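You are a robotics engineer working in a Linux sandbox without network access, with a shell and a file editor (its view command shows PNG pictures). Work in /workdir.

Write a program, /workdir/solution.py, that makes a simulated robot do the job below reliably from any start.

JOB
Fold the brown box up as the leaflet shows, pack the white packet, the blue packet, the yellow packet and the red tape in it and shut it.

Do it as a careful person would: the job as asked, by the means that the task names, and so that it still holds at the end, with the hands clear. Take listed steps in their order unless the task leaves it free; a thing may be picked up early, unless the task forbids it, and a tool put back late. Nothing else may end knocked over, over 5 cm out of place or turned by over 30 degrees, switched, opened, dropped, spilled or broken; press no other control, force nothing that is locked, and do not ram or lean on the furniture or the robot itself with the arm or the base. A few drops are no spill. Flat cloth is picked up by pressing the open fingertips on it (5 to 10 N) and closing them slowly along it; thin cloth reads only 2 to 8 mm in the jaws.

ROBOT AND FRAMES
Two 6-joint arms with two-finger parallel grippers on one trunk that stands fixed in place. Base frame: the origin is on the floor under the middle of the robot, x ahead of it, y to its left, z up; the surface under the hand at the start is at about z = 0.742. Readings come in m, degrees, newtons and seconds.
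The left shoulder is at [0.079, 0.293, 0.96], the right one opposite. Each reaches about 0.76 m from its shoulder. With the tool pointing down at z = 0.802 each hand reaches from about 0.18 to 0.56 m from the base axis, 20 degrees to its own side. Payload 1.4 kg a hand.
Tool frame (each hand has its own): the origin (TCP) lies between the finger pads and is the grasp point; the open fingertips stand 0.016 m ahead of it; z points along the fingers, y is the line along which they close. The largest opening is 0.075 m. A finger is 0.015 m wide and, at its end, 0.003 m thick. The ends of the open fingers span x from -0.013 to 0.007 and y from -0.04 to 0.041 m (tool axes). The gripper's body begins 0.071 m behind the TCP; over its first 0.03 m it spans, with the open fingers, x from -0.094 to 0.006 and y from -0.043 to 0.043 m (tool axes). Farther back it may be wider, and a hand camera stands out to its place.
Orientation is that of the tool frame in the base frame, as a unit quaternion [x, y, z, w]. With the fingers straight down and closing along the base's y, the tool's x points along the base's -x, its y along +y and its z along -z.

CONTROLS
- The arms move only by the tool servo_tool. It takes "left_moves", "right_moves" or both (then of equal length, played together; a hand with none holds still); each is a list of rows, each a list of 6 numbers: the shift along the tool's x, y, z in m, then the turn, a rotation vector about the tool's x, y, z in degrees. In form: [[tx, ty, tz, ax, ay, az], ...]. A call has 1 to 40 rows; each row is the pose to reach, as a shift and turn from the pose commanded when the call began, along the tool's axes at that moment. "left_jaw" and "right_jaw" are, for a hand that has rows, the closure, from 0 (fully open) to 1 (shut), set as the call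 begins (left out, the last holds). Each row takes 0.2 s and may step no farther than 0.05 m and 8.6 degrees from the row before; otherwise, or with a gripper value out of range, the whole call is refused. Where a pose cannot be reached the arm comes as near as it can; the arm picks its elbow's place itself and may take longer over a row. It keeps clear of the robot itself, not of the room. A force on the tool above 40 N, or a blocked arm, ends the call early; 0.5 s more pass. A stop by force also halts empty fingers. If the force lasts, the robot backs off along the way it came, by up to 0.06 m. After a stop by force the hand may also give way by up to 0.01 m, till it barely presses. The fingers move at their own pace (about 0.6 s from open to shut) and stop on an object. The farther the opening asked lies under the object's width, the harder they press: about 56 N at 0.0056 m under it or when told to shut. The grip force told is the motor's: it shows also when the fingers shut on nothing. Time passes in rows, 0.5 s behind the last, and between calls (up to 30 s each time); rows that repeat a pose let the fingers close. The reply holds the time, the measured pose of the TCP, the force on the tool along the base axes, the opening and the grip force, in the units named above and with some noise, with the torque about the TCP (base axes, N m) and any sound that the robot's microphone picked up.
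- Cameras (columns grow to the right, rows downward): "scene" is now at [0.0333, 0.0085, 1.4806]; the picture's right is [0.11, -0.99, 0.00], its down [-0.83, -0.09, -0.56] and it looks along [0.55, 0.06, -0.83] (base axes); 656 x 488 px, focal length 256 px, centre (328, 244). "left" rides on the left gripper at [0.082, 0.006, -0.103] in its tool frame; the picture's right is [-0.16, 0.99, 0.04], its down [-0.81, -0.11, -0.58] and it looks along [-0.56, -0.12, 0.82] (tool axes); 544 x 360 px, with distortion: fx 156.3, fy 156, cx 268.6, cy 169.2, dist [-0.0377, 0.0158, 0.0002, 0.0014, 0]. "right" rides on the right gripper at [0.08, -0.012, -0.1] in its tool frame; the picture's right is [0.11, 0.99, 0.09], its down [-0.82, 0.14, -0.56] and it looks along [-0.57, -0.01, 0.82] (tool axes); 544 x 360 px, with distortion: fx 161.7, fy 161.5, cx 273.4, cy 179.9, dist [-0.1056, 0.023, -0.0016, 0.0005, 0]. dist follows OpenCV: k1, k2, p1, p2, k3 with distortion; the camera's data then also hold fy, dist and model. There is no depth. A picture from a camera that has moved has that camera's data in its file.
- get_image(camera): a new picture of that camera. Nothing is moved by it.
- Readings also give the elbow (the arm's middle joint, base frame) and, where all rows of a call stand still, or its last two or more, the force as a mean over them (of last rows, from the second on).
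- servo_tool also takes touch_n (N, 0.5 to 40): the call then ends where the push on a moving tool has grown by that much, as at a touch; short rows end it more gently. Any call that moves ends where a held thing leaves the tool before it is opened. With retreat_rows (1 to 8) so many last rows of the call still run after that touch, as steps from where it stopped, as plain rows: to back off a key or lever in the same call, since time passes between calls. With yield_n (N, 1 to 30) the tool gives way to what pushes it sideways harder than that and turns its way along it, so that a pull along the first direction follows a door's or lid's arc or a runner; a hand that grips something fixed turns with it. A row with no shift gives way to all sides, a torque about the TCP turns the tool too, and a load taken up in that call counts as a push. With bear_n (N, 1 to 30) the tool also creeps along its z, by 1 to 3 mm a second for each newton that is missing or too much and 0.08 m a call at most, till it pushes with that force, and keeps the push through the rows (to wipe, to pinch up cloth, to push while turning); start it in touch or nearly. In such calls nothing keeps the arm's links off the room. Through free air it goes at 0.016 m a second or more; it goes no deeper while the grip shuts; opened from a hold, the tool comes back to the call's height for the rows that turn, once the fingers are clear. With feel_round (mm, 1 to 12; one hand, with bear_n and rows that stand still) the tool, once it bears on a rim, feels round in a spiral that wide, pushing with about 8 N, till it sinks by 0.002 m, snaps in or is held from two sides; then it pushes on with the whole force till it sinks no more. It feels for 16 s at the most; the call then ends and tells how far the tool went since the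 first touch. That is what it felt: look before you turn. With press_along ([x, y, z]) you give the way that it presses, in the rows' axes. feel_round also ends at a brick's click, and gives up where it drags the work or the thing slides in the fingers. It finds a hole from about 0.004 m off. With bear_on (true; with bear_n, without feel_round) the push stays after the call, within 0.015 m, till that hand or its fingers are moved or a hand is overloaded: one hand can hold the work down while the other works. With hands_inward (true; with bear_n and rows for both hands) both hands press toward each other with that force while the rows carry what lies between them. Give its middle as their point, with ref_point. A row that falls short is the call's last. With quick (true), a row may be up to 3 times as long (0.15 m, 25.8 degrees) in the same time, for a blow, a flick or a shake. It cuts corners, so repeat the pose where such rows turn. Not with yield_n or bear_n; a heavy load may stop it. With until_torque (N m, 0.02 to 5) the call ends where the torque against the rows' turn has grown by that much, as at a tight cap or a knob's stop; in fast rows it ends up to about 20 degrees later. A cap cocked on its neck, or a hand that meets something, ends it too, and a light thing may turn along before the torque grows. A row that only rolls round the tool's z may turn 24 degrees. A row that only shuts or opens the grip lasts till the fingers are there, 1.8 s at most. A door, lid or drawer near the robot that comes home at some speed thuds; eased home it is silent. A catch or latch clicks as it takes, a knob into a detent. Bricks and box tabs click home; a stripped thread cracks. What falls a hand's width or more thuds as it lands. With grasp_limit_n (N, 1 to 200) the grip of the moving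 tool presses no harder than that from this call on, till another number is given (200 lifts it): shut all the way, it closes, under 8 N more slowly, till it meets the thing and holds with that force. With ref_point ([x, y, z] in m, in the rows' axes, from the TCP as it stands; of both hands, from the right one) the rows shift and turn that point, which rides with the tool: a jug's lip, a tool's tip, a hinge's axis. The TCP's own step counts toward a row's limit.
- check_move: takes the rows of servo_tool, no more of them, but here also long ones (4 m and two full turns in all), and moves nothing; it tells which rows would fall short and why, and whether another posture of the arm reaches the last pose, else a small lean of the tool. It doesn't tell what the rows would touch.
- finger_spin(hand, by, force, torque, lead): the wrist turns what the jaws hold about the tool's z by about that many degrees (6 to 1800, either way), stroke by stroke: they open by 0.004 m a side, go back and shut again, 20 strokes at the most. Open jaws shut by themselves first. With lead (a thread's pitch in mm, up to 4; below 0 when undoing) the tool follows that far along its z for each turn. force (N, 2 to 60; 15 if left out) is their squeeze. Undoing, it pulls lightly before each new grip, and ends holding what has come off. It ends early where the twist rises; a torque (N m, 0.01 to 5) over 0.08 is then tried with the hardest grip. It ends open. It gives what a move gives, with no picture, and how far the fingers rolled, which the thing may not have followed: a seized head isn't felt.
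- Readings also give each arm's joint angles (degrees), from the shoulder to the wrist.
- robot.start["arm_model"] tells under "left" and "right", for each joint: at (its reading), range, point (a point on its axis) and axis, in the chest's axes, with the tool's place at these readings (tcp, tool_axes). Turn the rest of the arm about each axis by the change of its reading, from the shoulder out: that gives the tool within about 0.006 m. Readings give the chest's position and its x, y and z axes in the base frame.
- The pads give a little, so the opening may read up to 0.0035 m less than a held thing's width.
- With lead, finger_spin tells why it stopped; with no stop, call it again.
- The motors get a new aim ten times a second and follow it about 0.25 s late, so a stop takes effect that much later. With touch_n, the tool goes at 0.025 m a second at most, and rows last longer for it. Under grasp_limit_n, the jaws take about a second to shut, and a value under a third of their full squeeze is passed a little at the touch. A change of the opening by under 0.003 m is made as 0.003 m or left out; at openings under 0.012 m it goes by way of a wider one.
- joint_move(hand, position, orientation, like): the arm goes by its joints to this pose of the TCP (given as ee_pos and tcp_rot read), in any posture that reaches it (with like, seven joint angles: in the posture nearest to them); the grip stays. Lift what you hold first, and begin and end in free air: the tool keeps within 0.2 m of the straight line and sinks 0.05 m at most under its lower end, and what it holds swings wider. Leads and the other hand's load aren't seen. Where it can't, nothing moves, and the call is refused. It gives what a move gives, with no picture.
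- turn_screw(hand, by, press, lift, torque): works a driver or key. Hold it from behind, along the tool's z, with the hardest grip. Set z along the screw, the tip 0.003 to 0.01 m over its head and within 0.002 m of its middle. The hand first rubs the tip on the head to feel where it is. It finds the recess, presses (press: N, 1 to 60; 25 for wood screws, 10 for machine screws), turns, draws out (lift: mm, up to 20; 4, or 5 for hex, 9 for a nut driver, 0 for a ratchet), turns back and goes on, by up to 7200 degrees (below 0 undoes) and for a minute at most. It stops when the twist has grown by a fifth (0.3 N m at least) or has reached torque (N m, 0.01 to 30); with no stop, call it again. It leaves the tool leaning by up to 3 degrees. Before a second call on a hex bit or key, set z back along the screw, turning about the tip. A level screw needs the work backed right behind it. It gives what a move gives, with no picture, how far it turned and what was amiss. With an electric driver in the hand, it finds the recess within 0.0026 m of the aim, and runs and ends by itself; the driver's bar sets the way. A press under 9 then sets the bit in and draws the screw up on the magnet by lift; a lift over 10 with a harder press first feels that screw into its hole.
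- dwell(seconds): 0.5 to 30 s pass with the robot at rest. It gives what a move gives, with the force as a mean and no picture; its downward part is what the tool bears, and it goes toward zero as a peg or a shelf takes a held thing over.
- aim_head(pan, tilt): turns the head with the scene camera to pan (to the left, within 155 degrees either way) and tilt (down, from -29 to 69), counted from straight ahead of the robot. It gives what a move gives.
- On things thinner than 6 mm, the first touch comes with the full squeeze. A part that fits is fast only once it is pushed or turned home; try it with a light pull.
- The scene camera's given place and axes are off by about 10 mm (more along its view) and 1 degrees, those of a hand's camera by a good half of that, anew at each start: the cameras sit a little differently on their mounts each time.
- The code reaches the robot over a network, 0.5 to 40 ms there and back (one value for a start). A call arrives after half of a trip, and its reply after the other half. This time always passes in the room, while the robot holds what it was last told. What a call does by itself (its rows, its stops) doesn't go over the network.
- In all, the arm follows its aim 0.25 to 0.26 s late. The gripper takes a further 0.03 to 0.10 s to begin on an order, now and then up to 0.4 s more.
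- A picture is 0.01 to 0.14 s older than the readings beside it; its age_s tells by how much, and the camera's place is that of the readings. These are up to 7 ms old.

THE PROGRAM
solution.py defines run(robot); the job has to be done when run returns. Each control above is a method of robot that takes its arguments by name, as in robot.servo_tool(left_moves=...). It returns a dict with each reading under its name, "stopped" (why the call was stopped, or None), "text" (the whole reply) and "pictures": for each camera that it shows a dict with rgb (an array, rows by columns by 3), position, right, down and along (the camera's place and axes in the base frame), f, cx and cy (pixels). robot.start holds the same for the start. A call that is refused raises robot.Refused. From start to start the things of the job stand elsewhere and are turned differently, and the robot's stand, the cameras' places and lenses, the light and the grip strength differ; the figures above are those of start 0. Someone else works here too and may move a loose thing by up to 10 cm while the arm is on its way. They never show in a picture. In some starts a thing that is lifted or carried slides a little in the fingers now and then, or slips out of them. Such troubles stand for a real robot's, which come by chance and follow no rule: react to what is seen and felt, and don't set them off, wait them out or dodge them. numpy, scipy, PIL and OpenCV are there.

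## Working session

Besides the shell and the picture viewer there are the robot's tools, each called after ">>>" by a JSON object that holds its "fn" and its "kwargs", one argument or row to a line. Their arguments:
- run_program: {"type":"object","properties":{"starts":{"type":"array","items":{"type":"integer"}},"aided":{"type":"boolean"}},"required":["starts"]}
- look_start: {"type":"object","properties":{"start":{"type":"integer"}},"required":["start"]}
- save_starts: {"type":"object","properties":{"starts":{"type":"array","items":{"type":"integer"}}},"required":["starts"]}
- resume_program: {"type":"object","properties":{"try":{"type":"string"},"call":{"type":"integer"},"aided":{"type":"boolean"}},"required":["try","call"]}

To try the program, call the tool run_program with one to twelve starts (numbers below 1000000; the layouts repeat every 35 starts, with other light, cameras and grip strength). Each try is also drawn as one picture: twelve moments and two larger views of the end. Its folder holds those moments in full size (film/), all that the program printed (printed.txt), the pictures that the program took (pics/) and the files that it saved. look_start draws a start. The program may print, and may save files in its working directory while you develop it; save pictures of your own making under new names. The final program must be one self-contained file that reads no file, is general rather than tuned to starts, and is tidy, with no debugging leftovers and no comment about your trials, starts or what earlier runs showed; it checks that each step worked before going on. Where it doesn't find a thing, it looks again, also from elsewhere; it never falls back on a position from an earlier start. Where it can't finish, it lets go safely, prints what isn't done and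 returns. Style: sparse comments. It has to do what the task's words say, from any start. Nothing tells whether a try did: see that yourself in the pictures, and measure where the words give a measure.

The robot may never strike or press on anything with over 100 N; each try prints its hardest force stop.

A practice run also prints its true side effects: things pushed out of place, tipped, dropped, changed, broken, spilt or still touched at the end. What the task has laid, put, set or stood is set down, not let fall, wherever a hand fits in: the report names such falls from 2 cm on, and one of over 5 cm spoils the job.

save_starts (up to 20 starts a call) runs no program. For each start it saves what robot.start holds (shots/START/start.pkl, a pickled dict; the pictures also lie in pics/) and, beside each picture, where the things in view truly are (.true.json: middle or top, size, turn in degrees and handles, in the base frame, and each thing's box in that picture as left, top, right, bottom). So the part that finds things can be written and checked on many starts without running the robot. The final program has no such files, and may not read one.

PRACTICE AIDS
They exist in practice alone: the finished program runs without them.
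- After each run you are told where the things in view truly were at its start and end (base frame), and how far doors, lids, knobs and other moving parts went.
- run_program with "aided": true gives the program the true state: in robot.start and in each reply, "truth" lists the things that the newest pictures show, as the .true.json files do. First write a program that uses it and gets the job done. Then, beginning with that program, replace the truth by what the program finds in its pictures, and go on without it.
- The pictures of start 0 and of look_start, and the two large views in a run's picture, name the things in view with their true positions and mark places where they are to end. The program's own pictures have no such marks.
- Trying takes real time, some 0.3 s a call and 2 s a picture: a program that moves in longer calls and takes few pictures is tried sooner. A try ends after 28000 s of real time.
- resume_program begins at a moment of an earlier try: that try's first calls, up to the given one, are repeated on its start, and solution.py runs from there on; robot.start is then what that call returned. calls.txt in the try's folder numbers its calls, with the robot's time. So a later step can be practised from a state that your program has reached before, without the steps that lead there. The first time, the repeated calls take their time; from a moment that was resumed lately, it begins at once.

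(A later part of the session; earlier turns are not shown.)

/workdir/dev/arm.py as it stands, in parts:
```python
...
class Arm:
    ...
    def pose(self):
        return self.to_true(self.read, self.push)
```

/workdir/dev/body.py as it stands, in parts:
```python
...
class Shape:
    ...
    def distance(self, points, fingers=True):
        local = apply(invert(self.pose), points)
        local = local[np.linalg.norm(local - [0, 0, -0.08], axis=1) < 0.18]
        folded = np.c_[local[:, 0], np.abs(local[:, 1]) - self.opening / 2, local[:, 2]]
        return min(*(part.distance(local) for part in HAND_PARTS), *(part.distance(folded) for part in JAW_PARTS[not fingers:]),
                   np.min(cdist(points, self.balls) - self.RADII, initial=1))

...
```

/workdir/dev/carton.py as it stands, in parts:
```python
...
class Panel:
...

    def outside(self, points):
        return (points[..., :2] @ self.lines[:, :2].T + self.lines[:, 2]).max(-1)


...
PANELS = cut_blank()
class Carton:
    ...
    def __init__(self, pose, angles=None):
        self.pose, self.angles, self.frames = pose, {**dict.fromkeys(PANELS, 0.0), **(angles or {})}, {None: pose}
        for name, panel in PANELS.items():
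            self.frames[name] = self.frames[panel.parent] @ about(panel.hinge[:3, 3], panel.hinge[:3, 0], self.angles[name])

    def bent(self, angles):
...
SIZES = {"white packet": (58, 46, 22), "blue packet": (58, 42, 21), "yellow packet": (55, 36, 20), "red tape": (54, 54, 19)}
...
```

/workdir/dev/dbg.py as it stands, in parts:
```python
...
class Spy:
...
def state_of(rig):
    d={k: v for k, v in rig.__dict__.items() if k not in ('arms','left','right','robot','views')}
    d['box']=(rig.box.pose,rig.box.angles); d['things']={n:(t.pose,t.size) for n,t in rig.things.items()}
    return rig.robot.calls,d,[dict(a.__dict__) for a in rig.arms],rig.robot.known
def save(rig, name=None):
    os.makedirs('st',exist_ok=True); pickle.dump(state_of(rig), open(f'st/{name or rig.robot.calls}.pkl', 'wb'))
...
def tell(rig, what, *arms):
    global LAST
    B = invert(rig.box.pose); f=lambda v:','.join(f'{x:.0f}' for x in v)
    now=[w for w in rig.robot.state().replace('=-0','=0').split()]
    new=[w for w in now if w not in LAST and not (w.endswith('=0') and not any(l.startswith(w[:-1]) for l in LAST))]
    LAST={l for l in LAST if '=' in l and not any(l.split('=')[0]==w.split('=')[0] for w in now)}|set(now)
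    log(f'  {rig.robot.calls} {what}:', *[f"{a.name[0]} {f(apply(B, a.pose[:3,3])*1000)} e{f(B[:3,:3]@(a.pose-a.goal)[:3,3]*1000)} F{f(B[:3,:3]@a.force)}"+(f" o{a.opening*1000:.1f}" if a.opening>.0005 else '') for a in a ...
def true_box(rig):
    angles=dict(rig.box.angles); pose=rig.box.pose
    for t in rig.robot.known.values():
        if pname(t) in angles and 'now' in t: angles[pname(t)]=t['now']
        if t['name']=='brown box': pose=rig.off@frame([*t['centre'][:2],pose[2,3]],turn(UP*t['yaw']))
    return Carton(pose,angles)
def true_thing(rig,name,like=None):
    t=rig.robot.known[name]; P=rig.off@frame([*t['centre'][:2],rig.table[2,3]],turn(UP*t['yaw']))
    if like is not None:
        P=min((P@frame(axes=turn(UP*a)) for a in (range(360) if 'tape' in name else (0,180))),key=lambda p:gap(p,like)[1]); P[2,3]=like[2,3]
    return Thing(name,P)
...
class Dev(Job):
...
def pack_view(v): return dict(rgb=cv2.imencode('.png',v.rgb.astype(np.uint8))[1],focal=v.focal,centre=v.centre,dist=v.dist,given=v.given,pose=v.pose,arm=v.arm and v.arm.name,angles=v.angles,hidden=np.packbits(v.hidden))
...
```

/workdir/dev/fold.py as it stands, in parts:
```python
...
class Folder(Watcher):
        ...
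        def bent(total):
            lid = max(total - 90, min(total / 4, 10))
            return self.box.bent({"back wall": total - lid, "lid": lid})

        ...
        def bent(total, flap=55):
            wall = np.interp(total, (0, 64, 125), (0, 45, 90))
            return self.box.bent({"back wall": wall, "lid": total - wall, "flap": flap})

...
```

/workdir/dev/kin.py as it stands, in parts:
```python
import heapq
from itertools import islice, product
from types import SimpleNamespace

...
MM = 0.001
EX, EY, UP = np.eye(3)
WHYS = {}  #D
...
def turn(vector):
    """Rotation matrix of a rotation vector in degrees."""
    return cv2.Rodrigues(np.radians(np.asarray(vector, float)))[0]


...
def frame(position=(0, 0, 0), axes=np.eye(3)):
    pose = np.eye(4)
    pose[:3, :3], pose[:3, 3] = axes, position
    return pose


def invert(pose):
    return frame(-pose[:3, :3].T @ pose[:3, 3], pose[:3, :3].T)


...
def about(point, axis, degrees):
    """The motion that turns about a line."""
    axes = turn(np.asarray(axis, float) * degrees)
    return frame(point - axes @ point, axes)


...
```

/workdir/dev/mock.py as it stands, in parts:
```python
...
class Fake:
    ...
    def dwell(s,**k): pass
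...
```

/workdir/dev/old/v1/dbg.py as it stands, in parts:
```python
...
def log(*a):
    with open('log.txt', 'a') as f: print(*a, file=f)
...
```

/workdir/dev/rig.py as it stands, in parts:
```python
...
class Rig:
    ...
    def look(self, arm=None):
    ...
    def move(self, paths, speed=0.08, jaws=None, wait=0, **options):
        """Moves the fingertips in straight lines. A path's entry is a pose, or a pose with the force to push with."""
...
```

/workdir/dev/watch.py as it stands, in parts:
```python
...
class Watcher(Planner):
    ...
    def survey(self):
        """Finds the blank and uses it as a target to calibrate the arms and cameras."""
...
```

```bash
cd /workdir/dev; cat pack.py dbg.py mock.py build.py last.sh show.py mont.py x1.py t1.py
```

```text
from fold import *

# ---------------------------------------------------------------- moving things

HANDY = np.array([0.42, -0.02])  # where both arms get at the box best
INSIDE = np.array([[-70, -68], [70, 76]])  # mm of the floor that the wings and the flap leave free


class Packer(Folder):
    def free(self, thing, more=np.zeros((0, 3))):
        """The room around a thing on the table."""
        others = np.vstack([self.clutter({thing.name}), self.box.cloud(), self.leaflet, more])
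        return min(cdist(thing.cloud[::3, :2], others[:, :2]).min(), self.on_table(thing.cloud))

    def packed(self, thing):
        local = apply(invert(self.box.pose), thing.cloud)[:, :2] / MM
        return np.all(local > INSIDE[0] - 9) and np.all(local < INSIDE[1] + 9)

    def slots(self, thing):
        """Places for a thing in the free quarters of the box, with their costs."""
        others, places = self.clutter({thing.name}), []
        for corner, spin in product(corners(*INSIDE.T, [0])[:, :2], range(0, 360, 30 if thing.round else 90)):
            half = np.sign(corner) * np.roll(thing.size[:2], spin // 90) / 2
            inner, outer = INSIDE.mean(0) + half + 3 * np.sign(corner), corner - half
            for shares in product((0.6, 0), repeat=2):
                pose = self.box.pose @ frame(np.r_[inner + shares * (outer - inner), CARD / 2] * MM, turn(spin * UP))
                if cdist(thing.moved(pose @ invert(thing.pose)).cloud, others).min() > 0.005:
                    places.append((-0.3 * sum(shares), pose))
        return places

    def spots(self, thing, swept=np.zeros((0, 3))):
        """Free places for a thing on the table, with their costs."""
        arm = min(self.arms, key=lambda arm: np.linalg.norm(arm.points[0] - self.box.pose[:3, 3]) - 0.06 * (arm is self.left))
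        disc, places = Thing(thing.name, np.eye(4), (72, 72, 20)), []
        for place in corners(np.arange(0.05, 0.5, 0.025), np.arange(0.36, -0.37, -0.025), [0]):
            pose = self.table @ frame(place)
            if self.free(disc.moved(pose), swept) > 0.01:
                cost = max(np.linalg.norm((pose[:3, 3] - arm.points[0])[:2]), 0.42) - place[1] / 2
                places.append((10 * cost, pose))
        places = sorted(places, key=lambda entry: entry[0])[:16]
        return [(cost, pose @ frame(axes=turn(spin * UP))) for cost, pose in places for spin in range(0, 360, 30)]

    def carries(self, thing, places):
        """Ways to take a thing by two of its sides and set it down at one of the places."""
        def take(grip):
            stance = grip.at(thing.pose[:3, 3] + 0.004 * UP, opening=min(grip.width + grip.play, 0.075))
            stance = stance.shifted(grip.axes[:, 2] * [1, 1, 0] * grip.ahead)
            return [stance.shifted(0.045 * UP), stance, stance.but(opening=grip.width).shifted(lift)]

        def put(way):
            end = grip.path[1].but(pose=way.motion @ grip.path[1].pose, opening=grip.width + 0.007)
            over = [grip.path[2].but(pose=blend(grip.path[2].pose, end.shifted(lift).pose, share)) for share in (0, 0.25, 0.5, 0.75, 1)]
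            return [*over, end.shifted(lift / 2), end]

        lift, grips = (self.box.pose[2, 3] + 0.068 - thing.pose[2, 3]) * UP, []
        for arm, spin, lean, play in product(self.arms, range(0, 360, 30 if thing.round else 90), (0, 14, 24, 34, 44), (0.024, 0.011)):
            width = thing.size[1 - spin // 90 % 2] * MM
            grips.append(Poke(arm=arm, axes=thing.pose[:3, :3] @ turn(spin * UP) @ turn(-lean * EY) @ DOWN, width=width, play=play,
                              dbg=(spin, lean),  #D
                              ahead=0.005 if lean < 40 else -0.012, cost=lean / 60 + 10 * width - 50 * play))
        for grip in islice(self.ranked(grips, take, {thing.name, "floor"}), 14):
            ways = [Poke(arm=grip.arm, grip=grip, motion=pose @ invert(thing.pose), cost=cost) for cost, pose in places]
            yield from islice(self.ranked(ways, put, {thing.name, "floor"}), 3)

    def carry(self, name, places):
        """Takes a thing to one of the places that a function gives for it."""
        way = first(self.carries(self.things[name], places(self.things[name])), "the " + name)
        yield way, way.grip

        arm = way.arm
        self.park(self.other(arm))
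        self.travel(arm, way.grip.path[0])
        before = self.things[name].pose
        self.watch_thing(arm, name)
        motion = self.things[name].pose @ invert(before)
        if np.any(np.greater(gap(before, self.things[name].pose), (0.007, 10))):
            return
        above, start, raised = (stance.but(pose=motion @ stance.pose) for stance in way.grip.path)
        self.go(arm, above, start.shifted(0.024 * UP))
        self.settle(arm, arm.goal)
        self.go(arm, start.but(pose=frame(-0.024 * UP) @ arm.goal), speed=0.04, wait=1); self.say('down', arm)
        if arm.pose[2, 3] > start.pose[2, 3] + 0.008:
            raise Failed(f"the fingers came down on the {name}")
        self.go(arm, start, jaws={arm: 0}, grasp_limit_n=10, wait=6); self.say('grip', arm)
        for leg in ([raised], way.path[1:-2], [way.path[-1].shifted(-0.002 * UP)]):
            if abs(arm.opening - way.grip.width) > 0.006:
                raise Failed(f"the {name} is not in the fingers")
            self.go(arm, *leg, jaws=None, speed=0.06, wait=1); self.say('leg', arm)
        self.go(arm, way.path[-1], grasp_limit_n=200, wait=2)
        self.go(arm, way.path[-3].but(opening=way.path[-1].opening), speed=0.06)
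        self.things[name] = self.things[name].moved(way.motion @ invert(motion))
        self.watch_thing(arm, name)

    def slide(self, name):
        """Draws a thing that is too far off to be gripped nearer with a fingertip."""
        def path(way):
            stance = way.at(way.place, 0 if thing.round else 4)
            end = stance.but(pose=frame(way.shift) @ stance.pose, push=stance.push[:3] - 0.5 * stance.push[2] * unit(way.shift))
            return [stance.shifted(0.03 * UP), stance, end, end.shifted(0.03 * UP)]

        thing, ways = self.things[name], []
        for arm, swerve, length in product(self.arms, (0, -25, 25, -50, 50), (0.09, 0.05)):
            shift = turn(swerve * UP) @ unit((arm.points[0] - thing.pose[:3, 3]) * [1, 1, 0]) * length
            if min(self.free(thing.moved(frame(shift * share))) for share in (0.25, 0.5, 0.75, 1)) > min(self.free(thing) - 0.002, 0.008):
                place = thing.pose[:3, 3] + (thing.size[2] - 8 * thing.round) * MM * UP + 0.004 * unit(shift)
                for way in self.pokes(place, (35, 45, 55, 62, 68), (0, -90, 90), arms=[arm]):
                    way.shift, way.cost = shift, way.cost + abs(swerve) / 60 - 10 * length
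                    ways.append(way)
        way = first(self.ranked(ways, path, {name}), "the " + name)
        yield way

        self.park(self.other(way.arm))
        self.land(way.arm, *way.path[:2]); self.say('on', way.arm)
        self.go(way.arm, way.path[2], speed=0.03); self.say('slid', way.arm)
        self.leave(way.arm, way.path[3])
        self.things[name] = thing.moved(frame(way.shift))
        self.watch_thing(way.arm, name)

    def awkwardness(self, pose):
        return np.linalg.norm(pose[:2, 3] - HANDY) + 0.002 * gap(pose, frame(axes=turn(180 * UP)))[1]

    def courses(self):
        """Courses on which the box could slide elsewhere, handiest end first, each with what it sweeps and the things in its way."""
        start, found = self.box.pose, []
        shape = apply(invert(start), self.box.cloud()[::3])
        middles = np.array([thing.pose[:2, 3] for thing in self.things.values()])
        wanted = np.minimum(cdist(middles, apply(start, shape)[:, :2]).min(1) - 0.003, 0.06)
        front = apply(invert(self.table), self.leaflet)[:, 0].min()
        for x, y, yaw in product(np.arange(0.1, 0.25, 0.02), np.arange(-0.04, 0.29, 0.03), range(-24, 33, 8)):
            end = self.table @ frame([x, y, CARD / 2 * MM], turn((180 + yaw) * UP))
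            local = apply(invert(self.table) @ end, shape)
            if local[:, 0].max() > front - 0.02 or local[:, 1].max() > TABLE[2, 1] * MM:
                continue
            distance, angle = gap(start, end)
            legs = 2 * int(np.ceil(max(0.0045 * angle - distance - 0.015, 0) / 0.06))
            course = [frame(-0.03 * (k % 2 and legs > 0) * self.table[:3, 1]) @ blend(start, end, k / max(legs, 2)) for k in range(max(legs, 2) + 1)]
            swept = np.vstack([apply(pose, shape) for pose in course])
            blocking = [name for name, near in zip(self.things, cdist(middles, swept[:, :2]).min(1) < wanted) if near]
            found.append((self.awkwardness(end) + distance / 4 + 0.08 * len(blocking), course, swept, blocking))
        return [entry[1:] for entry in sorted(found, key=lambda entry: entry[0])]

    def drag(self, course):
        """Slides the box with the open fingertips on its floor. It turns with them only while it also moves along."""
        def path(way):
            start = way.at(way.place, 12, 0.07)
            stances = [start.backed(0.08), start]
            for before, pose in zip(course, course[1:]):
                motion, push = pose @ invert(self.box.pose), start.push[:3] + 3 * unit((pose - before)[:3, 3])
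                stances += [stances[-1].but(push=push), Stance(motion @ start.pose, 0.07, push, self.box.moved(motion))]
            return stances + [stances[-1].but(push=start.push), stances[-1].backed(0.08)]

        ways = [way for spot in ((0, 0), (0, -35), (0, 35), (35, 0))
                for way in self.pokes(apply(self.box.pose, np.r_[spot, CARD / 2] * MM), (0, 15, 28, 40), (0,))]
        way = first(self.ranked(ways, path, {"floor"}), "the box's floor")
        yield way

        self.park(self.other(way.arm))
        self.land(way.arm, *way.path[:2])
        self.go(way.arm, *way.path[2:-1], speed=0.04); self.say('dragged', way.arm)
        self.leave(way.arm, way.path[-1])
        self.box = way.path[-1].box
        self.watch(way.arm, {})
from job import *
import pickle, os, re, time
np.set_printoptions(precision=1, suppress=True, linewidth=220)
SHORT={'right side':'Rs','left side':'Ls','right front ear':'RFe','left front ear':'LFe','right back ear':'RBe','left back ear':'LBe','front wall':'fw','wall top':'top','inner wall':'in','back wall':'bw','lid':'lid','right wing':'Rw','left wing':'Lw','flap':'flap'}
def pname(t): return t['name'][10:].replace('lid ','')
class Spy:
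    def __init__(self, robot, calls=0):
        self.r, self.calls, self.start, self.Refused, self.truth = robot, calls, robot.start, robot.Refused, robot.start.get('truth')
        self.known={t['name']:t for t in self.truth or []}; self.age={}
    def __getattr__(self, name):
        def call(**k):
            self.calls += 1
            reply = getattr(self.r, name)(**k)
            self.truth = reply.get('truth'); self.time=reply.get('time_s',0)
            self.known.update({t['name']:t for t in self.truth or []}); self.age.update({t['name']:self.calls for t in self.truth or []})
            extra = [l[:150] for l in reply['text'].split('\n') if not re.match(r'(left|right)(_| joints)|time_s|chest|head|taken|stops so far|stopped in', l)]
            if extra or reply['stopped']: log('  #', self.calls, name, (reply['stopped'] or '')[:120], extra)
            return reply
        return call
    def moved(self,*a): pass
    def state(self):
        out = []
        for t in self.truth or []:
            if t['name'] == 'brown box': out.insert(0, "box%.0f,%.0f/%.0f"%(*np.array(t['centre'][:2])*1000,t['yaw'])+('/T%.0f'%t['tilt'] if t['tilt']>1 else ''))
            elif pname(t) in SHORT and 'now' in t: out.append(f"{SHORT[pname(t)]}={t['now']:.0f}")
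            elif t['name'] in SIZES: out.append(t['name'][0].upper()+"=%.0f,%.0f,%.0f/%.0f"%(*np.array(t['centre'])*1000,t['yaw'])+('/T%.0f'%t['tilt'] if t.get('tilt',0)>2 else ''))
        return ' '.join(out[:1] + sorted(o for o in out[1:]))
def state_of(rig):
    d={k: v for k, v in rig.__dict__.items() if k not in ('arms','left','right','robot','views')}
    d['box']=(rig.box.pose,rig.box.angles); d['things']={n:(t.pose,t.size) for n,t in rig.things.items()}
    return rig.robot.calls,d,[dict(a.__dict__) for a in rig.arms],rig.robot.known
def save(rig, name=None):
    os.makedirs('st',exist_ok=True); pickle.dump(state_of(rig), open(f'st/{name or rig.robot.calls}.pkl', 'wb'))
def load(cls, robot, path):
    calls, d, arms, known = pickle.load(open('/workdir/runs/' + path.replace('/','/st/') + '.pkl', 'rb'))
    rig = cls.__new__(cls); rig.__dict__.update(d); rig.arms = []
    if robot: rig.robot = Spy(robot, calls); rig.robot.known={**known,**rig.robot.known}
    for a in arms:
        arm = Arm.__new__(Arm); arm.__dict__.update(a); rig.arms.append(arm)
    rig.left, rig.right = rig.arms
    rig.box=Carton(*rig.box); rig.things={n:Thing(n,*v) for n,v in rig.things.items()}
    return rig
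LAST=set()
def tell(rig, what, *arms):
    global LAST
    B = invert(rig.box.pose); f=lambda v:','.join(f'{x:.0f}' for x in v)
    now=[w for w in rig.robot.state().replace('=-0','=0').split()]
    new=[w for w in now if w not in LAST and not (w.endswith('=0') and not any(l.startswith(w[:-1]) for l in LAST))]
    LAST={l for l in LAST if '=' in l and not any(l.split('=')[0]==w.split('=')[0] for w in now)}|set(now)
    log(f'  {rig.robot.calls} {what}:', *[f"{a.name[0]} {f(apply(B, a.pose[:3,3])*1000)} e{f(B[:3,:3]@(a.pose-a.goal)[:3,3]*1000)} F{f(B[:3,:3]@a.force)}"+(f" o{a.opening*1000:.1f}" if a.opening>.0005 else '') for a in arms], '|', *new)
def true_box(rig):
    angles=dict(rig.box.angles); pose=rig.box.pose
    for t in rig.robot.known.values():
        if pname(t) in angles and 'now' in t: angles[pname(t)]=t['now']
        if t['name']=='brown box': pose=rig.off@frame([*t['centre'][:2],pose[2,3]],turn(UP*t['yaw']))
    return Carton(pose,angles)
def true_thing(rig,name,like=None):
    t=rig.robot.known[name]; P=rig.off@frame([*t['centre'][:2],rig.table[2,3]],turn(UP*t['yaw']))
    if like is not None:
        P=min((P@frame(axes=turn(UP*a)) for a in (range(360) if 'tape' in name else (0,180))),key=lambda p:gap(p,like)[1]); P[2,3]=like[2,3]
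    return Thing(name,P)
def describe(w):
    return w.arm.name[0]+str(tuple(round(float(x)) for x in (*getattr(w,'dbg',()),*(getattr(w,k) for k in ('along','flip','lean','tilt') if hasattr(w,k))))).replace(' ','')+'%.1f'%w.ease
class Dev(Job):
    quiet=()
    def say(self,w,way):
        if w in self.quiet: return
        if isinstance(way,Arm): return tell(self,w,way)
        a=way.arm; f=apply(invert(way.hinge)@a.pose,[[0,a.opening/2,0],[0,-a.opening/2,0]])[:,1:]*1000
        tell(self,w+" "+','.join('%.0f'%x for x in f[np.argsort(f[:,0])].ravel()),a)
    def planned(self,move,args,ways):
        WHYS.clear()
        if self.robot.calls: save(self)
        log(f'{self.robot.calls} {move.__name__}',*[a if isinstance(a,(str,int,float)) else getattr(a,'__name__','') for a in args],*map(describe,ways if isinstance(ways,tuple) else [ways]),*([six(args[0][-1])[[0,1,5]]] if move.__name__=='drag' else []))
def pack_view(v): return dict(rgb=cv2.imencode('.png',v.rgb.astype(np.uint8))[1],focal=v.focal,centre=v.centre,dist=v.dist,given=v.given,pose=v.pose,arm=v.arm and v.arm.name,angles=v.angles,hidden=np.packbits(v.hidden))
def unpack_view(d):
    v=View.__new__(View); v.__dict__.update(d); v.rgb=(v.rgb if v.rgb.ndim==3 else cv2.imdecode(v.rgb,1)).astype(np.float32); v.hidden=np.unpackbits(v.hidden).reshape(v.rgb.shape[:2]); return v
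from dbg import *
import sys, kin, traceback
class Fake:
    calls=0; Refused=KeyError
    def __init__(s,st): s.start=st
    def dwell(s,**k): pass
class Mock(Dev):
    def say(s,*a): pass
    def send(s,rows,jaws=None,**o):
        for a,r in rows.items():
            a.aim=r[-1]; a.read=a.forward(a.motors(a.goal)[0])
            if jaws and a in jaws: a.opening=jaws[a] or (o.get('grasp_limit_n')==10)*s.width
        return dict(stopped=None)
    def planned(s,m,a,w):
        Dev.planned(s,m,a,w)
        if m.__name__=='carry': s.width=w[1].width
    def jump(s,a,p): a.goal=a.aim=p; a.read=a.forward(a.motors(p)[0])
    def watch(s,arm,angles): s.box=s.box.bent(angles)
    def watch_thing(s,arm,name): pass
    def insist(s,arm,st,most,**o): s.go(arm,st)
def setup(n):
    L=pickle.load(open('/workdir/dev/layouts.pkl','rb'))[n]
    m=Mock(Fake(pickle.load(open(f'/workdir/shots/{n}/start.pkl','rb')))); m.width=0
    m.box=Carton(L['b']@frame([0,0,.0015])); m.furnish(L['t'],L['t']@frame([.355,0,0]))
    m.things={k:Thing(k,frame([*t['centre'][:2],L['z']],turn(UP*t['yaw']))) for k,t in L['T'].items() if k in SIZES}
    for a in m.arms: m.jump(a,m.parked(a))
    return m
if __name__=='__main__':
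  for n in map(int,sys.argv[1:]):
    os.makedirs(f'/tmp/mock/{n}',exist_ok=True); os.chdir(f'/tmp/mock/{n}'); open('log.txt','w'); t0=time.time()
    m=setup(n); res='ok'
    try: m.work()
    except Failed as e: res=f'FAILED {e} {WHYS}'
    T=open('log.txt').read()
    print(n,'%.0fs'%(time.time()-t0),'drags',T.count('0 drag'),'carries',T.count('0 carry'),'slides',T.count('0 slide'),'lacks',T.count('lacks'),res,flush=True)
import sys,re
out=[]
for f in sys.argv[1:]:
    t=open(f'/workdir/dev/{f}.py').read()
    t=re.sub(r'(?m)^from \w+ import \*\n','',t)
    out.append(t.strip('\n'))
open('/workdir/solution.py','w').write('\n\n\n'.join(out)+'\n')
cd /workdir; d=$(ls -d runs/* | tail -1); cat $d/log.txt | cut -c1-220; python3 dev/show.py $(basename $d) $@
import sys,glob,cv2
sys.path.insert(0,'/workdir/dev')
from mont import mont
run=sorted(glob.glob(f'/workdir/runs/{sys.argv[1]}*'))[-1]; F=sorted(glob.glob(run+'/my/*.png'))
if len(sys.argv)>2:
    if ':' in sys.argv[2]: a,b=map(int,sys.argv[2].split(':')); F=[f for f in F if a<=int(f.split('/')[-1][:3])<=b]
    else: F=[f for f in F if int(f.split('/')[-1][:3]) in map(int,sys.argv[2].split(','))]
if len(sys.argv)>3: F=[f for f in F if sys.argv[3] in f]
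ims=[]
for f in F:
    im=cv2.imread(f)
    if 'scene' in f and im.shape[0]==488: im=cv2.resize(im[140:340,170:442],None,fx=2,fy=2,interpolation=cv2.INTER_CUBIC)
    elif im.shape[0]==360: im=im[:280].copy()
    cv2.putText(im,f.split('/')[-1][:-4],(2,14),0,.5,(0,255,255),1); ims.append(im)
ims and mont(ims,min(3,len(ims)),'/workdir/view/a.png')
import sys, cv2, numpy as np
def mont(ims, cols, out):
    h=max(i.shape[0] for i in ims); w=max(i.shape[1] for i in ims)
    rows=(len(ims)+cols-1)//cols
    M=np.zeros((rows*h,cols*w,3),np.uint8)
    for k,i in enumerate(ims):
        M[k//cols*h:k//cols*h+i.shape[0],k%cols*w:k%cols*w+i.shape[1]]=i
    cv2.imwrite(out,M)
from dbg import *
def run(robot):
    global STRICT; STRICT=False
    rig=X(Spy(robot)); rig.things={'x':np.zeros((0,3))}
    views=rig.survey(); save(rig,'survey')
    pickle.dump(([pack_view(v) for v in views],rig.robot.known),open('views.pkl','wb'))
from mock import *
m=setup(21); m.things={}; m.leaflet+=[1,0,0]
A={k:88 for k in PANELS if 'ear' in k or 'side' in k}
T=FRONT|{'left front ear','right front ear'}
for xy in ((.42,-.04),(.48,-.1)):
  print(xy)
  m.box=Carton(frame([*xy,m.box.pose[2,3]],turn(180*UP)),{**A,**STANDING})
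  for w in m.straddles("front wall", (-30,-55), (0, -20), (-30,-42), arms=[m.left]):
    if w.flip: continue
    s=w.at((-38,38),-30,46) if w.tilt==-30 else w.at((-38,44),-42,52)
    sh=m.shape(m.left,s.pose,s.opening); res=[]
    for spin in (-115,-135,-155,180):
      for tilt in (-12,-22,-32):
        out=[-99]
        for p in [way for along in (25,45,65) for way in m.squared(m.right,(tilt,),(0,12,24,-12),spins=(spin,),along=-along)]:
            P=frame(apply(m.box.pose,np.array([p.along,-92,56])*MM),p.axes)
            if m.right.solve(P)[1]>3: out.append(round(1000*sh.from_arm(m.shape(m.right,P,0))))
        res.append(max(out))
    print(w.along,w.lean,w.tilt,*np.reshape(res,(4,3)))
```

```bash
cd /workdir/dev; python3 - <<'E'
import re
s=open('body.py').read()
s=s.replace("""        folded = np.c_[local[:, 0], np.abs(local[:, 1]) - self.opening / 2, local[:, 2]]
""","""        folded = np.c_[local[:, 0], np.abs(local[:, 1]) - self.opening / 2, local[:, 2]]
        folded = folded[fingers | (folded[:, 1] > MM)]
""")
open('body.py','w').write(s)
s=open('carton.py').read()
s=s.replace("""        self.pose, self.angles, self.frames = pose, {**dict.fromkeys(PANELS, 0.0), **(angles or {})}, {None: pose}
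        for name, panel in PANELS.items():
            self.frames[name] = self.frames[panel.parent] @ about(panel.hinge[:3, 3], panel.hinge[:3, 0], self.angles[name])
""","""        self.pose, self.angles, self.frames = pose, {**dict.fromkeys(PANELS, 0.0), **(angles or {})}, {None: pose}
        for name, panel in PANELS.items():
            self.frames[name] = self.frames[panel.parent] @ panel.turned(self.angles[name])
""")
s=s.replace("""    def outside(self, points):""","""    @lru_cache(4096)
    def turned(self, angle):
        return about(self.hinge[:3, 3], self.hinge[:3, 0], angle)

    def outside(self, points):""")
open('carton.py','w').write(s)
s=open('kin.py').read()
s=s.replace("import heapq\n","import heapq\nfrom functools import lru_cache\n")
open('kin.py','w').write(s)
E
cat > b.sh <<'E'
cd /workdir/dev; python3 build.py kin arm body carton vis rig plan watch fold pack job dbg $@ && python3 -m pyflakes /workdir/solution.py 2>/dev/null | head; python3 -c "import ast;ast.parse(open(\"/workdir/solution.py\").read())"
E
export OMP_NUM_THREADS=1; time python3 mock.py 21; cat /tmp/mock/21/log.txt | cut -c1-200
```

```text
21 57s drags 0 carries 0 slides 0 lacks 0 FAILED no hand gets at the front wall {'touched15': 647, 'reach': 4464, 'touched5': 1253, 'touched4': 413, 'things0': 552, 'plate0': 496, 'plate3': 13, 'plate2': 4, 'leaflet0': 1, 'plate5': 1, 'plate6': 2, 'plate7': 2}
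0 stroke left side 138 r(22,180,0,30)1.0
0 stroke left side 138 r(22,180,0,30)1.0
0 stroke left side 138 r(0,180,0,30)1.0
0 stroke right side 138 r(22,0,0,30)1.0
0 stroke right side 138 r(0,0,0,30)1.0
0 stroke right side 138 r(0,0,0,30)1.0
0 stroke inner wall 92 l(-22,0,0,30)1.0
0 stroke inner wall 92 l(-22,0,0,30)1.0
0 fold_ear left front ear 150 l(15,90,0)1.0 r(15,0,0)1.0
0 fold_ear right front ear 150 l(0,90,0)0.9 r(15,0,0)1.0
0 fold_ear left back ear 150 r(15,-90,0)1.0 l(15,45,0)1.0
0 fold_ear right back ear 150 r(15,45,0)0.8 l(15,0,0)1.0
0 raise_front l(0,0,0,10)1.0 r(15,0,0)1.0
  no way no hand gets at the front wall {'touched15': 6, 'reach': 13, 'touched4': 2, 'touched5': 3}
real	0m57.154s
user	0m56.119s
sys	0m0.109s
```

```bash
cd /workdir/dev; cat > aided.py <<'E'
from dbg import *
class Aided(Dev):
    record=True; stop=None
    def begin(s):
        s.survey()
        t=s.robot.known['brown box']
        s.off=s.box.pose@invert(frame([*t['centre'][:2],s.box.pose[2,3]],turn(UP*t['yaw'])))
        s.things={n:true_thing(s,n) for n in SIZES}
    def shots(s,arm,kind,expected):
        if not s.record: return s.robot.dwell(seconds=0.5)
        views=[s.look(arm),s.look()]
        os.makedirs('rec',exist_ok=True)
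        pickle.dump(dict(kind=kind,views=[pack_view(v) for v in views],expected=expected,state=state_of(s),age=dict(s.robot.age)),open(f'rec/{s.robot.calls}.pkl','wb'))
    def watch(s,arm,angles):
        s.shots(arm,'box',angles)
        s.box=s.box.bent(angles); s.box=true_box(s)
        s.things={n:true_thing(s,n,t.pose) for n,t in s.things.items()}
        tell(s,'watch')
    def watch_thing(s,arm,name):
        s.shots(arm,'thing',name)
        s.things[name]=true_thing(s,name,s.things[name].pose); s.box=true_box(s)
        tell(s,'watch')
    def planned(s,move,args,ways):
        Dev.planned(s,move,args,ways)
        if move.__name__==s.stop: raise SystemError('stop')
def guarded(rig,f):
    import traceback
    try: f()
    except Exception as e: log('END',rig.robot.calls,repr(e),WHYS,'' if isinstance(e,SystemError) else traceback.format_exc()[-700:])
    else: log('DONE',rig.robot.calls,rig.robot.time)
    save(rig)
E
cat > x2.py <<'E'
from aided import *
def run(robot):
    rig=Aided(Spy(robot)); rig.begin(); rig.stop='raise_front'; rig.quiet=('tilt','press')
    guarded(rig,rig.work)
E
bash b.sh aided x2
```

```text
(no output)
```

>>> {"fn": "run_program", "kwargs": {
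  "starts": [21,13,4],
  "aided": true
}}

```text
start 21: the program ran to its end; ended at 426 s after 255 calls; force stops 1, the hardest at 40 N; side effects: kit box is still touched; picture: runs/073_start21/film.png
truly, at the start (base frame, m): brown box middle [0.386, -0.063, 0.75], turned 173.0 degrees; white packet middle [0.472, 0.172, 0.759], turned 78.0 degrees; brown box inside top [0.386, -0.065, 0.751], turned 173.0 degrees; blue packet middle [0.594, 0.135, 0.759], turned 65.0 degrees; yellow packet middle [0.4, 0.222, 0.758], turned -19.0 degrees; red tape middle [0.324, 0.18, 0.758], turned 21.0 degrees; brown box right side middle [0.27, -0.05, 0.75], turned to 0.0 degrees (shut 90.0, open 0.0); brown box right back ear middle [0.256, -0.171, 0.75], turned to 0.0 degrees (shut 90.0, open 0.0); brown box inner wall middle [0.407, 0.115, 0.75], turned to 0.0 degrees (shut 90.0, open 0.0); brown box wall top middle [0.404, 0.087, 0.75], turned to -0.0 degrees (shut 90.0, open 0.0); brown box right front ear middle [0.284, 0.072, 0.75], turned to -0.0 degrees (shut 90.0, open 0.0); brown box back wall middle [0.373, -0.185, 0.75], turned to -0.0 degrees (shut 90.0, open 0.0); brown box front wall middle [0.4, 0.058, 0.75], turned to -0.0 degrees (shut 90.0, open 0.0); small buffing wheel middle [0.301, 0.381, 0.755], turned -74.0 degrees; knurled nut middle [0.372, 0.382, 0.756], turned 108.0 degrees; large buffing wheel middle [0.226, 0.389, 0.755], turned -97.0 degrees
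truly, at the end (base frame, m): brown box middle [0.372, -0.068, 0.75], turned 176.0 degrees; white packet middle [0.472, 0.172, 0.759], turned 78.0 degrees; brown box inside top [0.372, -0.07, 0.751], turned 176.0 degrees; blue packet middle [0.594, 0.135, 0.759], turned 65.0 degrees; yellow packet middle [0.4, 0.222, 0.758], turned -19.0 degrees; red tape middle [0.324, 0.181, 0.758], turned 21.0 degrees; brown box right side middle [0.268, -0.06, 0.772], turned to 60.7 degrees (shut 90.0, open 0.0); brown box right back ear middle [0.259, -0.182, 0.772], turned to 0.1 degrees (shut 90.0, open 0.0); brown box right front ear middle [0.278, 0.062, 0.772], turned to 0.0 degrees (shut 90.0, open 0.0); brown box back wall middle [0.363, -0.19, 0.75], turned to -0.0 degrees (shut 90.0, open 0.0); brown box front wall middle [0.381, 0.054, 0.75], turned to 0.0 degrees (shut 90.0, open 0.0); brown box wall top middle [0.384, 0.083, 0.75], turned to -0.0 degrees (shut 90.0, open 0.0); brown box left side middle [0.468, -0.076, 0.775], turned to 79.0 degrees (shut 90.0, open 0.0); brown box inner wall middle [0.386, 0.111, 0.75], turned to -0.0 degrees (shut 90.0, open 0.0); brown box left back ear middle [0.459, -0.197, 0.775], turned to -0.8 degrees (shut 90.0, open 0.0); brown box left front ear middle [0.478, 0.047, 0.775], turned to -0.8 degrees (shut 90.0, open 0.0)
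truly, parts that move: brown box right side turns from 90 (shut) to 0 (open) degrees: 0 at the start, 0 to 105 on the way, 60.7 at the end; brown box right back ear turns from 90 (shut) to 0 (open) degrees: 0 at the start, 0 to 0.1 on the way, 0.1 at the end; brown box inner wall turns from 90 (shut) to 0 (open) degrees: 0 at the start, 0 to 0 on the way, -0 at the end; brown box wall top turns from 90 (shut) to 0 (open) degrees: -0 at the start, -0 to -0 on the way, -0 at the end; brown box right front ear turns from 90 (shut) to 0 (open) degrees: -0 at the start, -0 to -0 on the way, 0 at the end; brown box back wall turns from 90 (shut) to 0 (open) degrees: -0 at the start, -0 to 0.1 on the way, -0 at the end; brown box front wall turns from 90 (shut) to 0 (open) degrees: -0 at the start, -0 to 0.1 on the way, 0 at the end; brown box right lid wing turns from 90 (shut) to 0 (open) degrees: 0 at the start, 0 to 0 on the way, 0 at the end

start 13: the program ran to its end; ended at 97 s after 45 calls; force stops 1, the hardest at 40 N; side effects: none; picture: runs/073_start13/film.png
truly, at the start (base frame, m): brown box middle [0.384, -0.126, 0.743], turned 151.0 degrees; white packet middle [0.514, 0.12, 0.752], turned -22.0 degrees; brown box inside top [0.384, -0.127, 0.744], turned 151.0 degrees; blue packet middle [0.305, 0.274, 0.752], turned 91.0 degrees; yellow packet middle [0.329, 0.147, 0.751], turned 64.0 degrees; red tape middle [0.433, 0.222, 0.751], turned 38.0 degrees; brown box right side middle [0.282, -0.07, 0.743], turned to 0.0 degrees (shut 90.0, open 0.0); brown box right back ear middle [0.223, -0.177, 0.743], turned to 0.0 degrees (shut 90.0, open 0.0); brown box back wall middle [0.326, -0.233, 0.743], turned to -0.0 degrees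 (shut 90.0, open 0.0); small buffing wheel middle [0.399, 0.346, 0.748], turned -96.0 degrees; brown box right front ear middle [0.341, 0.038, 0.743], turned to -0.0 degrees (shut 90.0, open 0.0); brown box front wall middle [0.443, -0.019, 0.743], turned to -0.0 degrees (shut 90.0, open 0.0); brown box left side middle [0.487, -0.182, 0.743], turned to 0.0 degrees (shut 90.0, open 0.0); large buffing wheel middle [0.256, 0.352, 0.748], turned -91.0 degrees; brown box wall top middle [0.457, 0.007, 0.743], turned to -0.0 degrees (shut 90.0, open 0.0); brown box inner wall middle [0.471, 0.032, 0.743], turned to -0.0 degrees (shut 90.0, open 0.0)
truly, at the end (base frame, m): brown box middle [0.385, -0.126, 0.743], turned 151.0 degrees; white packet middle [0.514, 0.12, 0.752], turned -22.0 degrees; brown box inside top [0.384, -0.128, 0.744], turned 151.0 degrees; blue packet middle [0.305, 0.274, 0.752], turned 91.0 degrees; yellow packet middle [0.329, 0.147, 0.751], turned 64.0 degrees; red tape middle [0.433, 0.222, 0.751], turned 38.0 degrees; brown box left side middle [0.488, -0.182, 0.745], turned to 5.0 degrees (shut 90.0, open 0.0); brown box left back ear middle [0.429, -0.289, 0.745], turned to 0.0 degrees (shut 90.0, open 0.0); brown box left front ear middle [0.546, -0.075, 0.745], turned to 0.0 degrees (shut 90.0, open 0.0); brown box back wall middle [0.326, -0.234, 0.743], turned to 0.0 degrees (shut 90.0, open 0.0); brown box front wall middle [0.443, -0.019, 0.743], turned to 0.1 degrees (shut 90.0, open 0.0); brown box wall top middle [0.457, 0.006, 0.743], turned to -0.0 degrees (shut 90.0, open 0.0); box leaflet middle [0.681, -0.144, 0.874], turned -91.0 degrees; brown box inner wall middle [0.471, 0.031, 0.743], turned to -0.0 degrees (shut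 90.0, open 0.0); brown box right side middle [0.282, -0.07, 0.743], turned to 0.0 degrees (shut 90.0, open 0.0); brown box left lid wing middle [0.362, -0.391, 0.743], turned to 0.0 degrees (shut 90.0, open 0.0)
truly, parts that move: brown box right side turns from 90 (shut) to 0 (open) degrees: 0 at the start, 0 to 0 on the way, 0 at the end; brown box right back ear turns from 90 (shut) to 0 (open) degrees: 0 at the start, 0 to 0 on the way, 0 at the end; brown box back wall turns from 90 (shut) to 0 (open) degrees: -0 at the start, -0 to -0 on the way, 0 at the end; brown box right front ear turns from 90 (shut) to 0 (open) degrees: -0 at the start, -0 to -0 on the way, -0 at the end; brown box front wall turns from 90 (shut) to 0 (open) degrees: -0 at the start, -0 to 0.1 on the way, 0.1 at the end; brown box left side turns from 90 (shut) to 0 (open) degrees: 0 at the start, 0 to 5 on the way, 5 at the end; brown box wall top turns from 90 (shut) to 0 (open) degrees: -0 at the start, -0 to -0 on the way, -0 at the end; brown box inner wall turns from 90 (shut) to 0 (open) degrees: -0 at the start, -0 to -0 on the way, -0 at the end

start 4: the program ran to its end; ended at 298 s after 186 calls; force stops 1, the hardest at 40 N; side effects: kit box is still touched; picture: runs/073_start4/film.png
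truly, at the start (base frame, m): brown box middle [0.393, -0.143, 0.75], turned 168.0 degrees; white packet middle [0.421, 0.098, 0.76], turned -165.0 degrees; brown box inside top [0.392, -0.144, 0.752], turned 168.0 degrees; blue packet middle [0.313, 0.122, 0.759], turned 141.0 degrees; yellow packet middle [0.442, 0.166, 0.759], turned -8.0 degrees; red tape middle [0.593, 0.143, 0.758], turned 104.0 degrees; knurled nut middle [0.405, 0.284, 0.756], turned 139.0 degrees; brown box right side middle [0.278, -0.118, 0.75], turned to 0.0 degrees (shut 90.0, open 0.0); oil bottle middle [0.404, 0.349, 0.787], turned -82.0 degrees; small buffing wheel middle [0.328, 0.301, 0.756], turned -99.0 degrees; brown box right front ear middle [0.304, 0.002, 0.75], turned to -0.0 degrees (shut 90.0, open 0.0); brown box front wall middle [0.418, -0.023, 0.75], turned to -0.0 degrees (shut 90.0, open 0.0); large buffing wheel middle [0.254, 0.286, 0.756], turned -91.0 degrees; brown box wall top middle [0.424, 0.005, 0.75], turned to -0.0 degrees (shut 90.0, open 0.0); brown box right back ear middle [0.253, -0.237, 0.75], turned to 0.0 degrees (shut 90.0, open 0.0); brown box inner wall middle [0.43, 0.033, 0.75], turned to 0.0 degrees (shut 90.0, open 0.0)
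truly, at the end (base frame, m): brown box middle [0.348, -0.135, 0.75], turned 173.0 degrees; white packet middle [0.421, 0.099, 0.76], turned -165.0 degrees; brown box inside top [0.348, -0.136, 0.752], turned 173.0 degrees; blue packet middle [0.313, 0.122, 0.759], turned 141.0 degrees; yellow packet middle [0.442, 0.166, 0.759], turned -8.0 degrees; red tape middle [0.593, 0.143, 0.758], turned 104.0 degrees; brown box left side middle [0.461, -0.149, 0.764], turned to 32.3 degrees (shut 90.0, open 0.0); brown box left back ear middle [0.445, -0.27, 0.764], turned to 0.0 degrees (shut 90.0, open 0.0); brown box left front ear middle [0.476, -0.028, 0.764], turned to 0.0 degrees (shut 90.0, open 0.0); brown box front wall middle [0.364, -0.013, 0.75], turned to 0.1 degrees (shut 90.0, open 0.0); brown box back wall middle [0.332, -0.256, 0.75], turned to -0.0 degrees (shut 90.0, open 0.0); brown box wall top middle [0.368, 0.015, 0.75], turned to -0.0 degrees (shut 90.0, open 0.0); brown box inner wall middle [0.372, 0.044, 0.75], turned to -0.0 degrees (shut 90.0, open 0.0); brown box right side middle [0.232, -0.119, 0.75], turned to 0.0 degrees (shut 90.0, open 0.0); box leaflet middle [0.682, -0.207, 0.881], turned -91.0 degrees; brown box left lid wing middle [0.423, -0.389, 0.75], turned to 0.0 degrees (shut 90.0, open 0.0)
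truly, parts that move: brown box right side turns from 90 (shut) to 0 (open) degrees: 0 at the start, 0 to 0.1 on the way, 0 at the end; brown box right front ear turns from 90 (shut) to 0 (open) degrees: -0 at the start, -0 to -0 on the way, -0 at the end; brown box front wall turns from 90 (shut) to 0 (open) degrees: -0 at the start, -0 to 0.1 on the way, 0.1 at the end; brown box wall top turns from 90 (shut) to 0 (open) degrees: -0 at the start, -0 to -0 on the way, -0 at the end; brown box right back ear turns from 90 (shut) to 0 (open) degrees: 0 at the start, 0 to 0 on the way, 0 at the end; brown box inner wall turns from 90 (shut) to 0 (open) degrees: 0 at the start, 0 to 0 on the way, -0 at the end; brown box back wall turns from 90 (shut) to 0 (open) degrees: -0 at the start, -0 to 0.1 on the way, -0 at the end; brown box left side turns from 90 (shut) to 0 (open) degrees: 0 at the start, 0 to 67.7 on the way, 32.3 at the end
```

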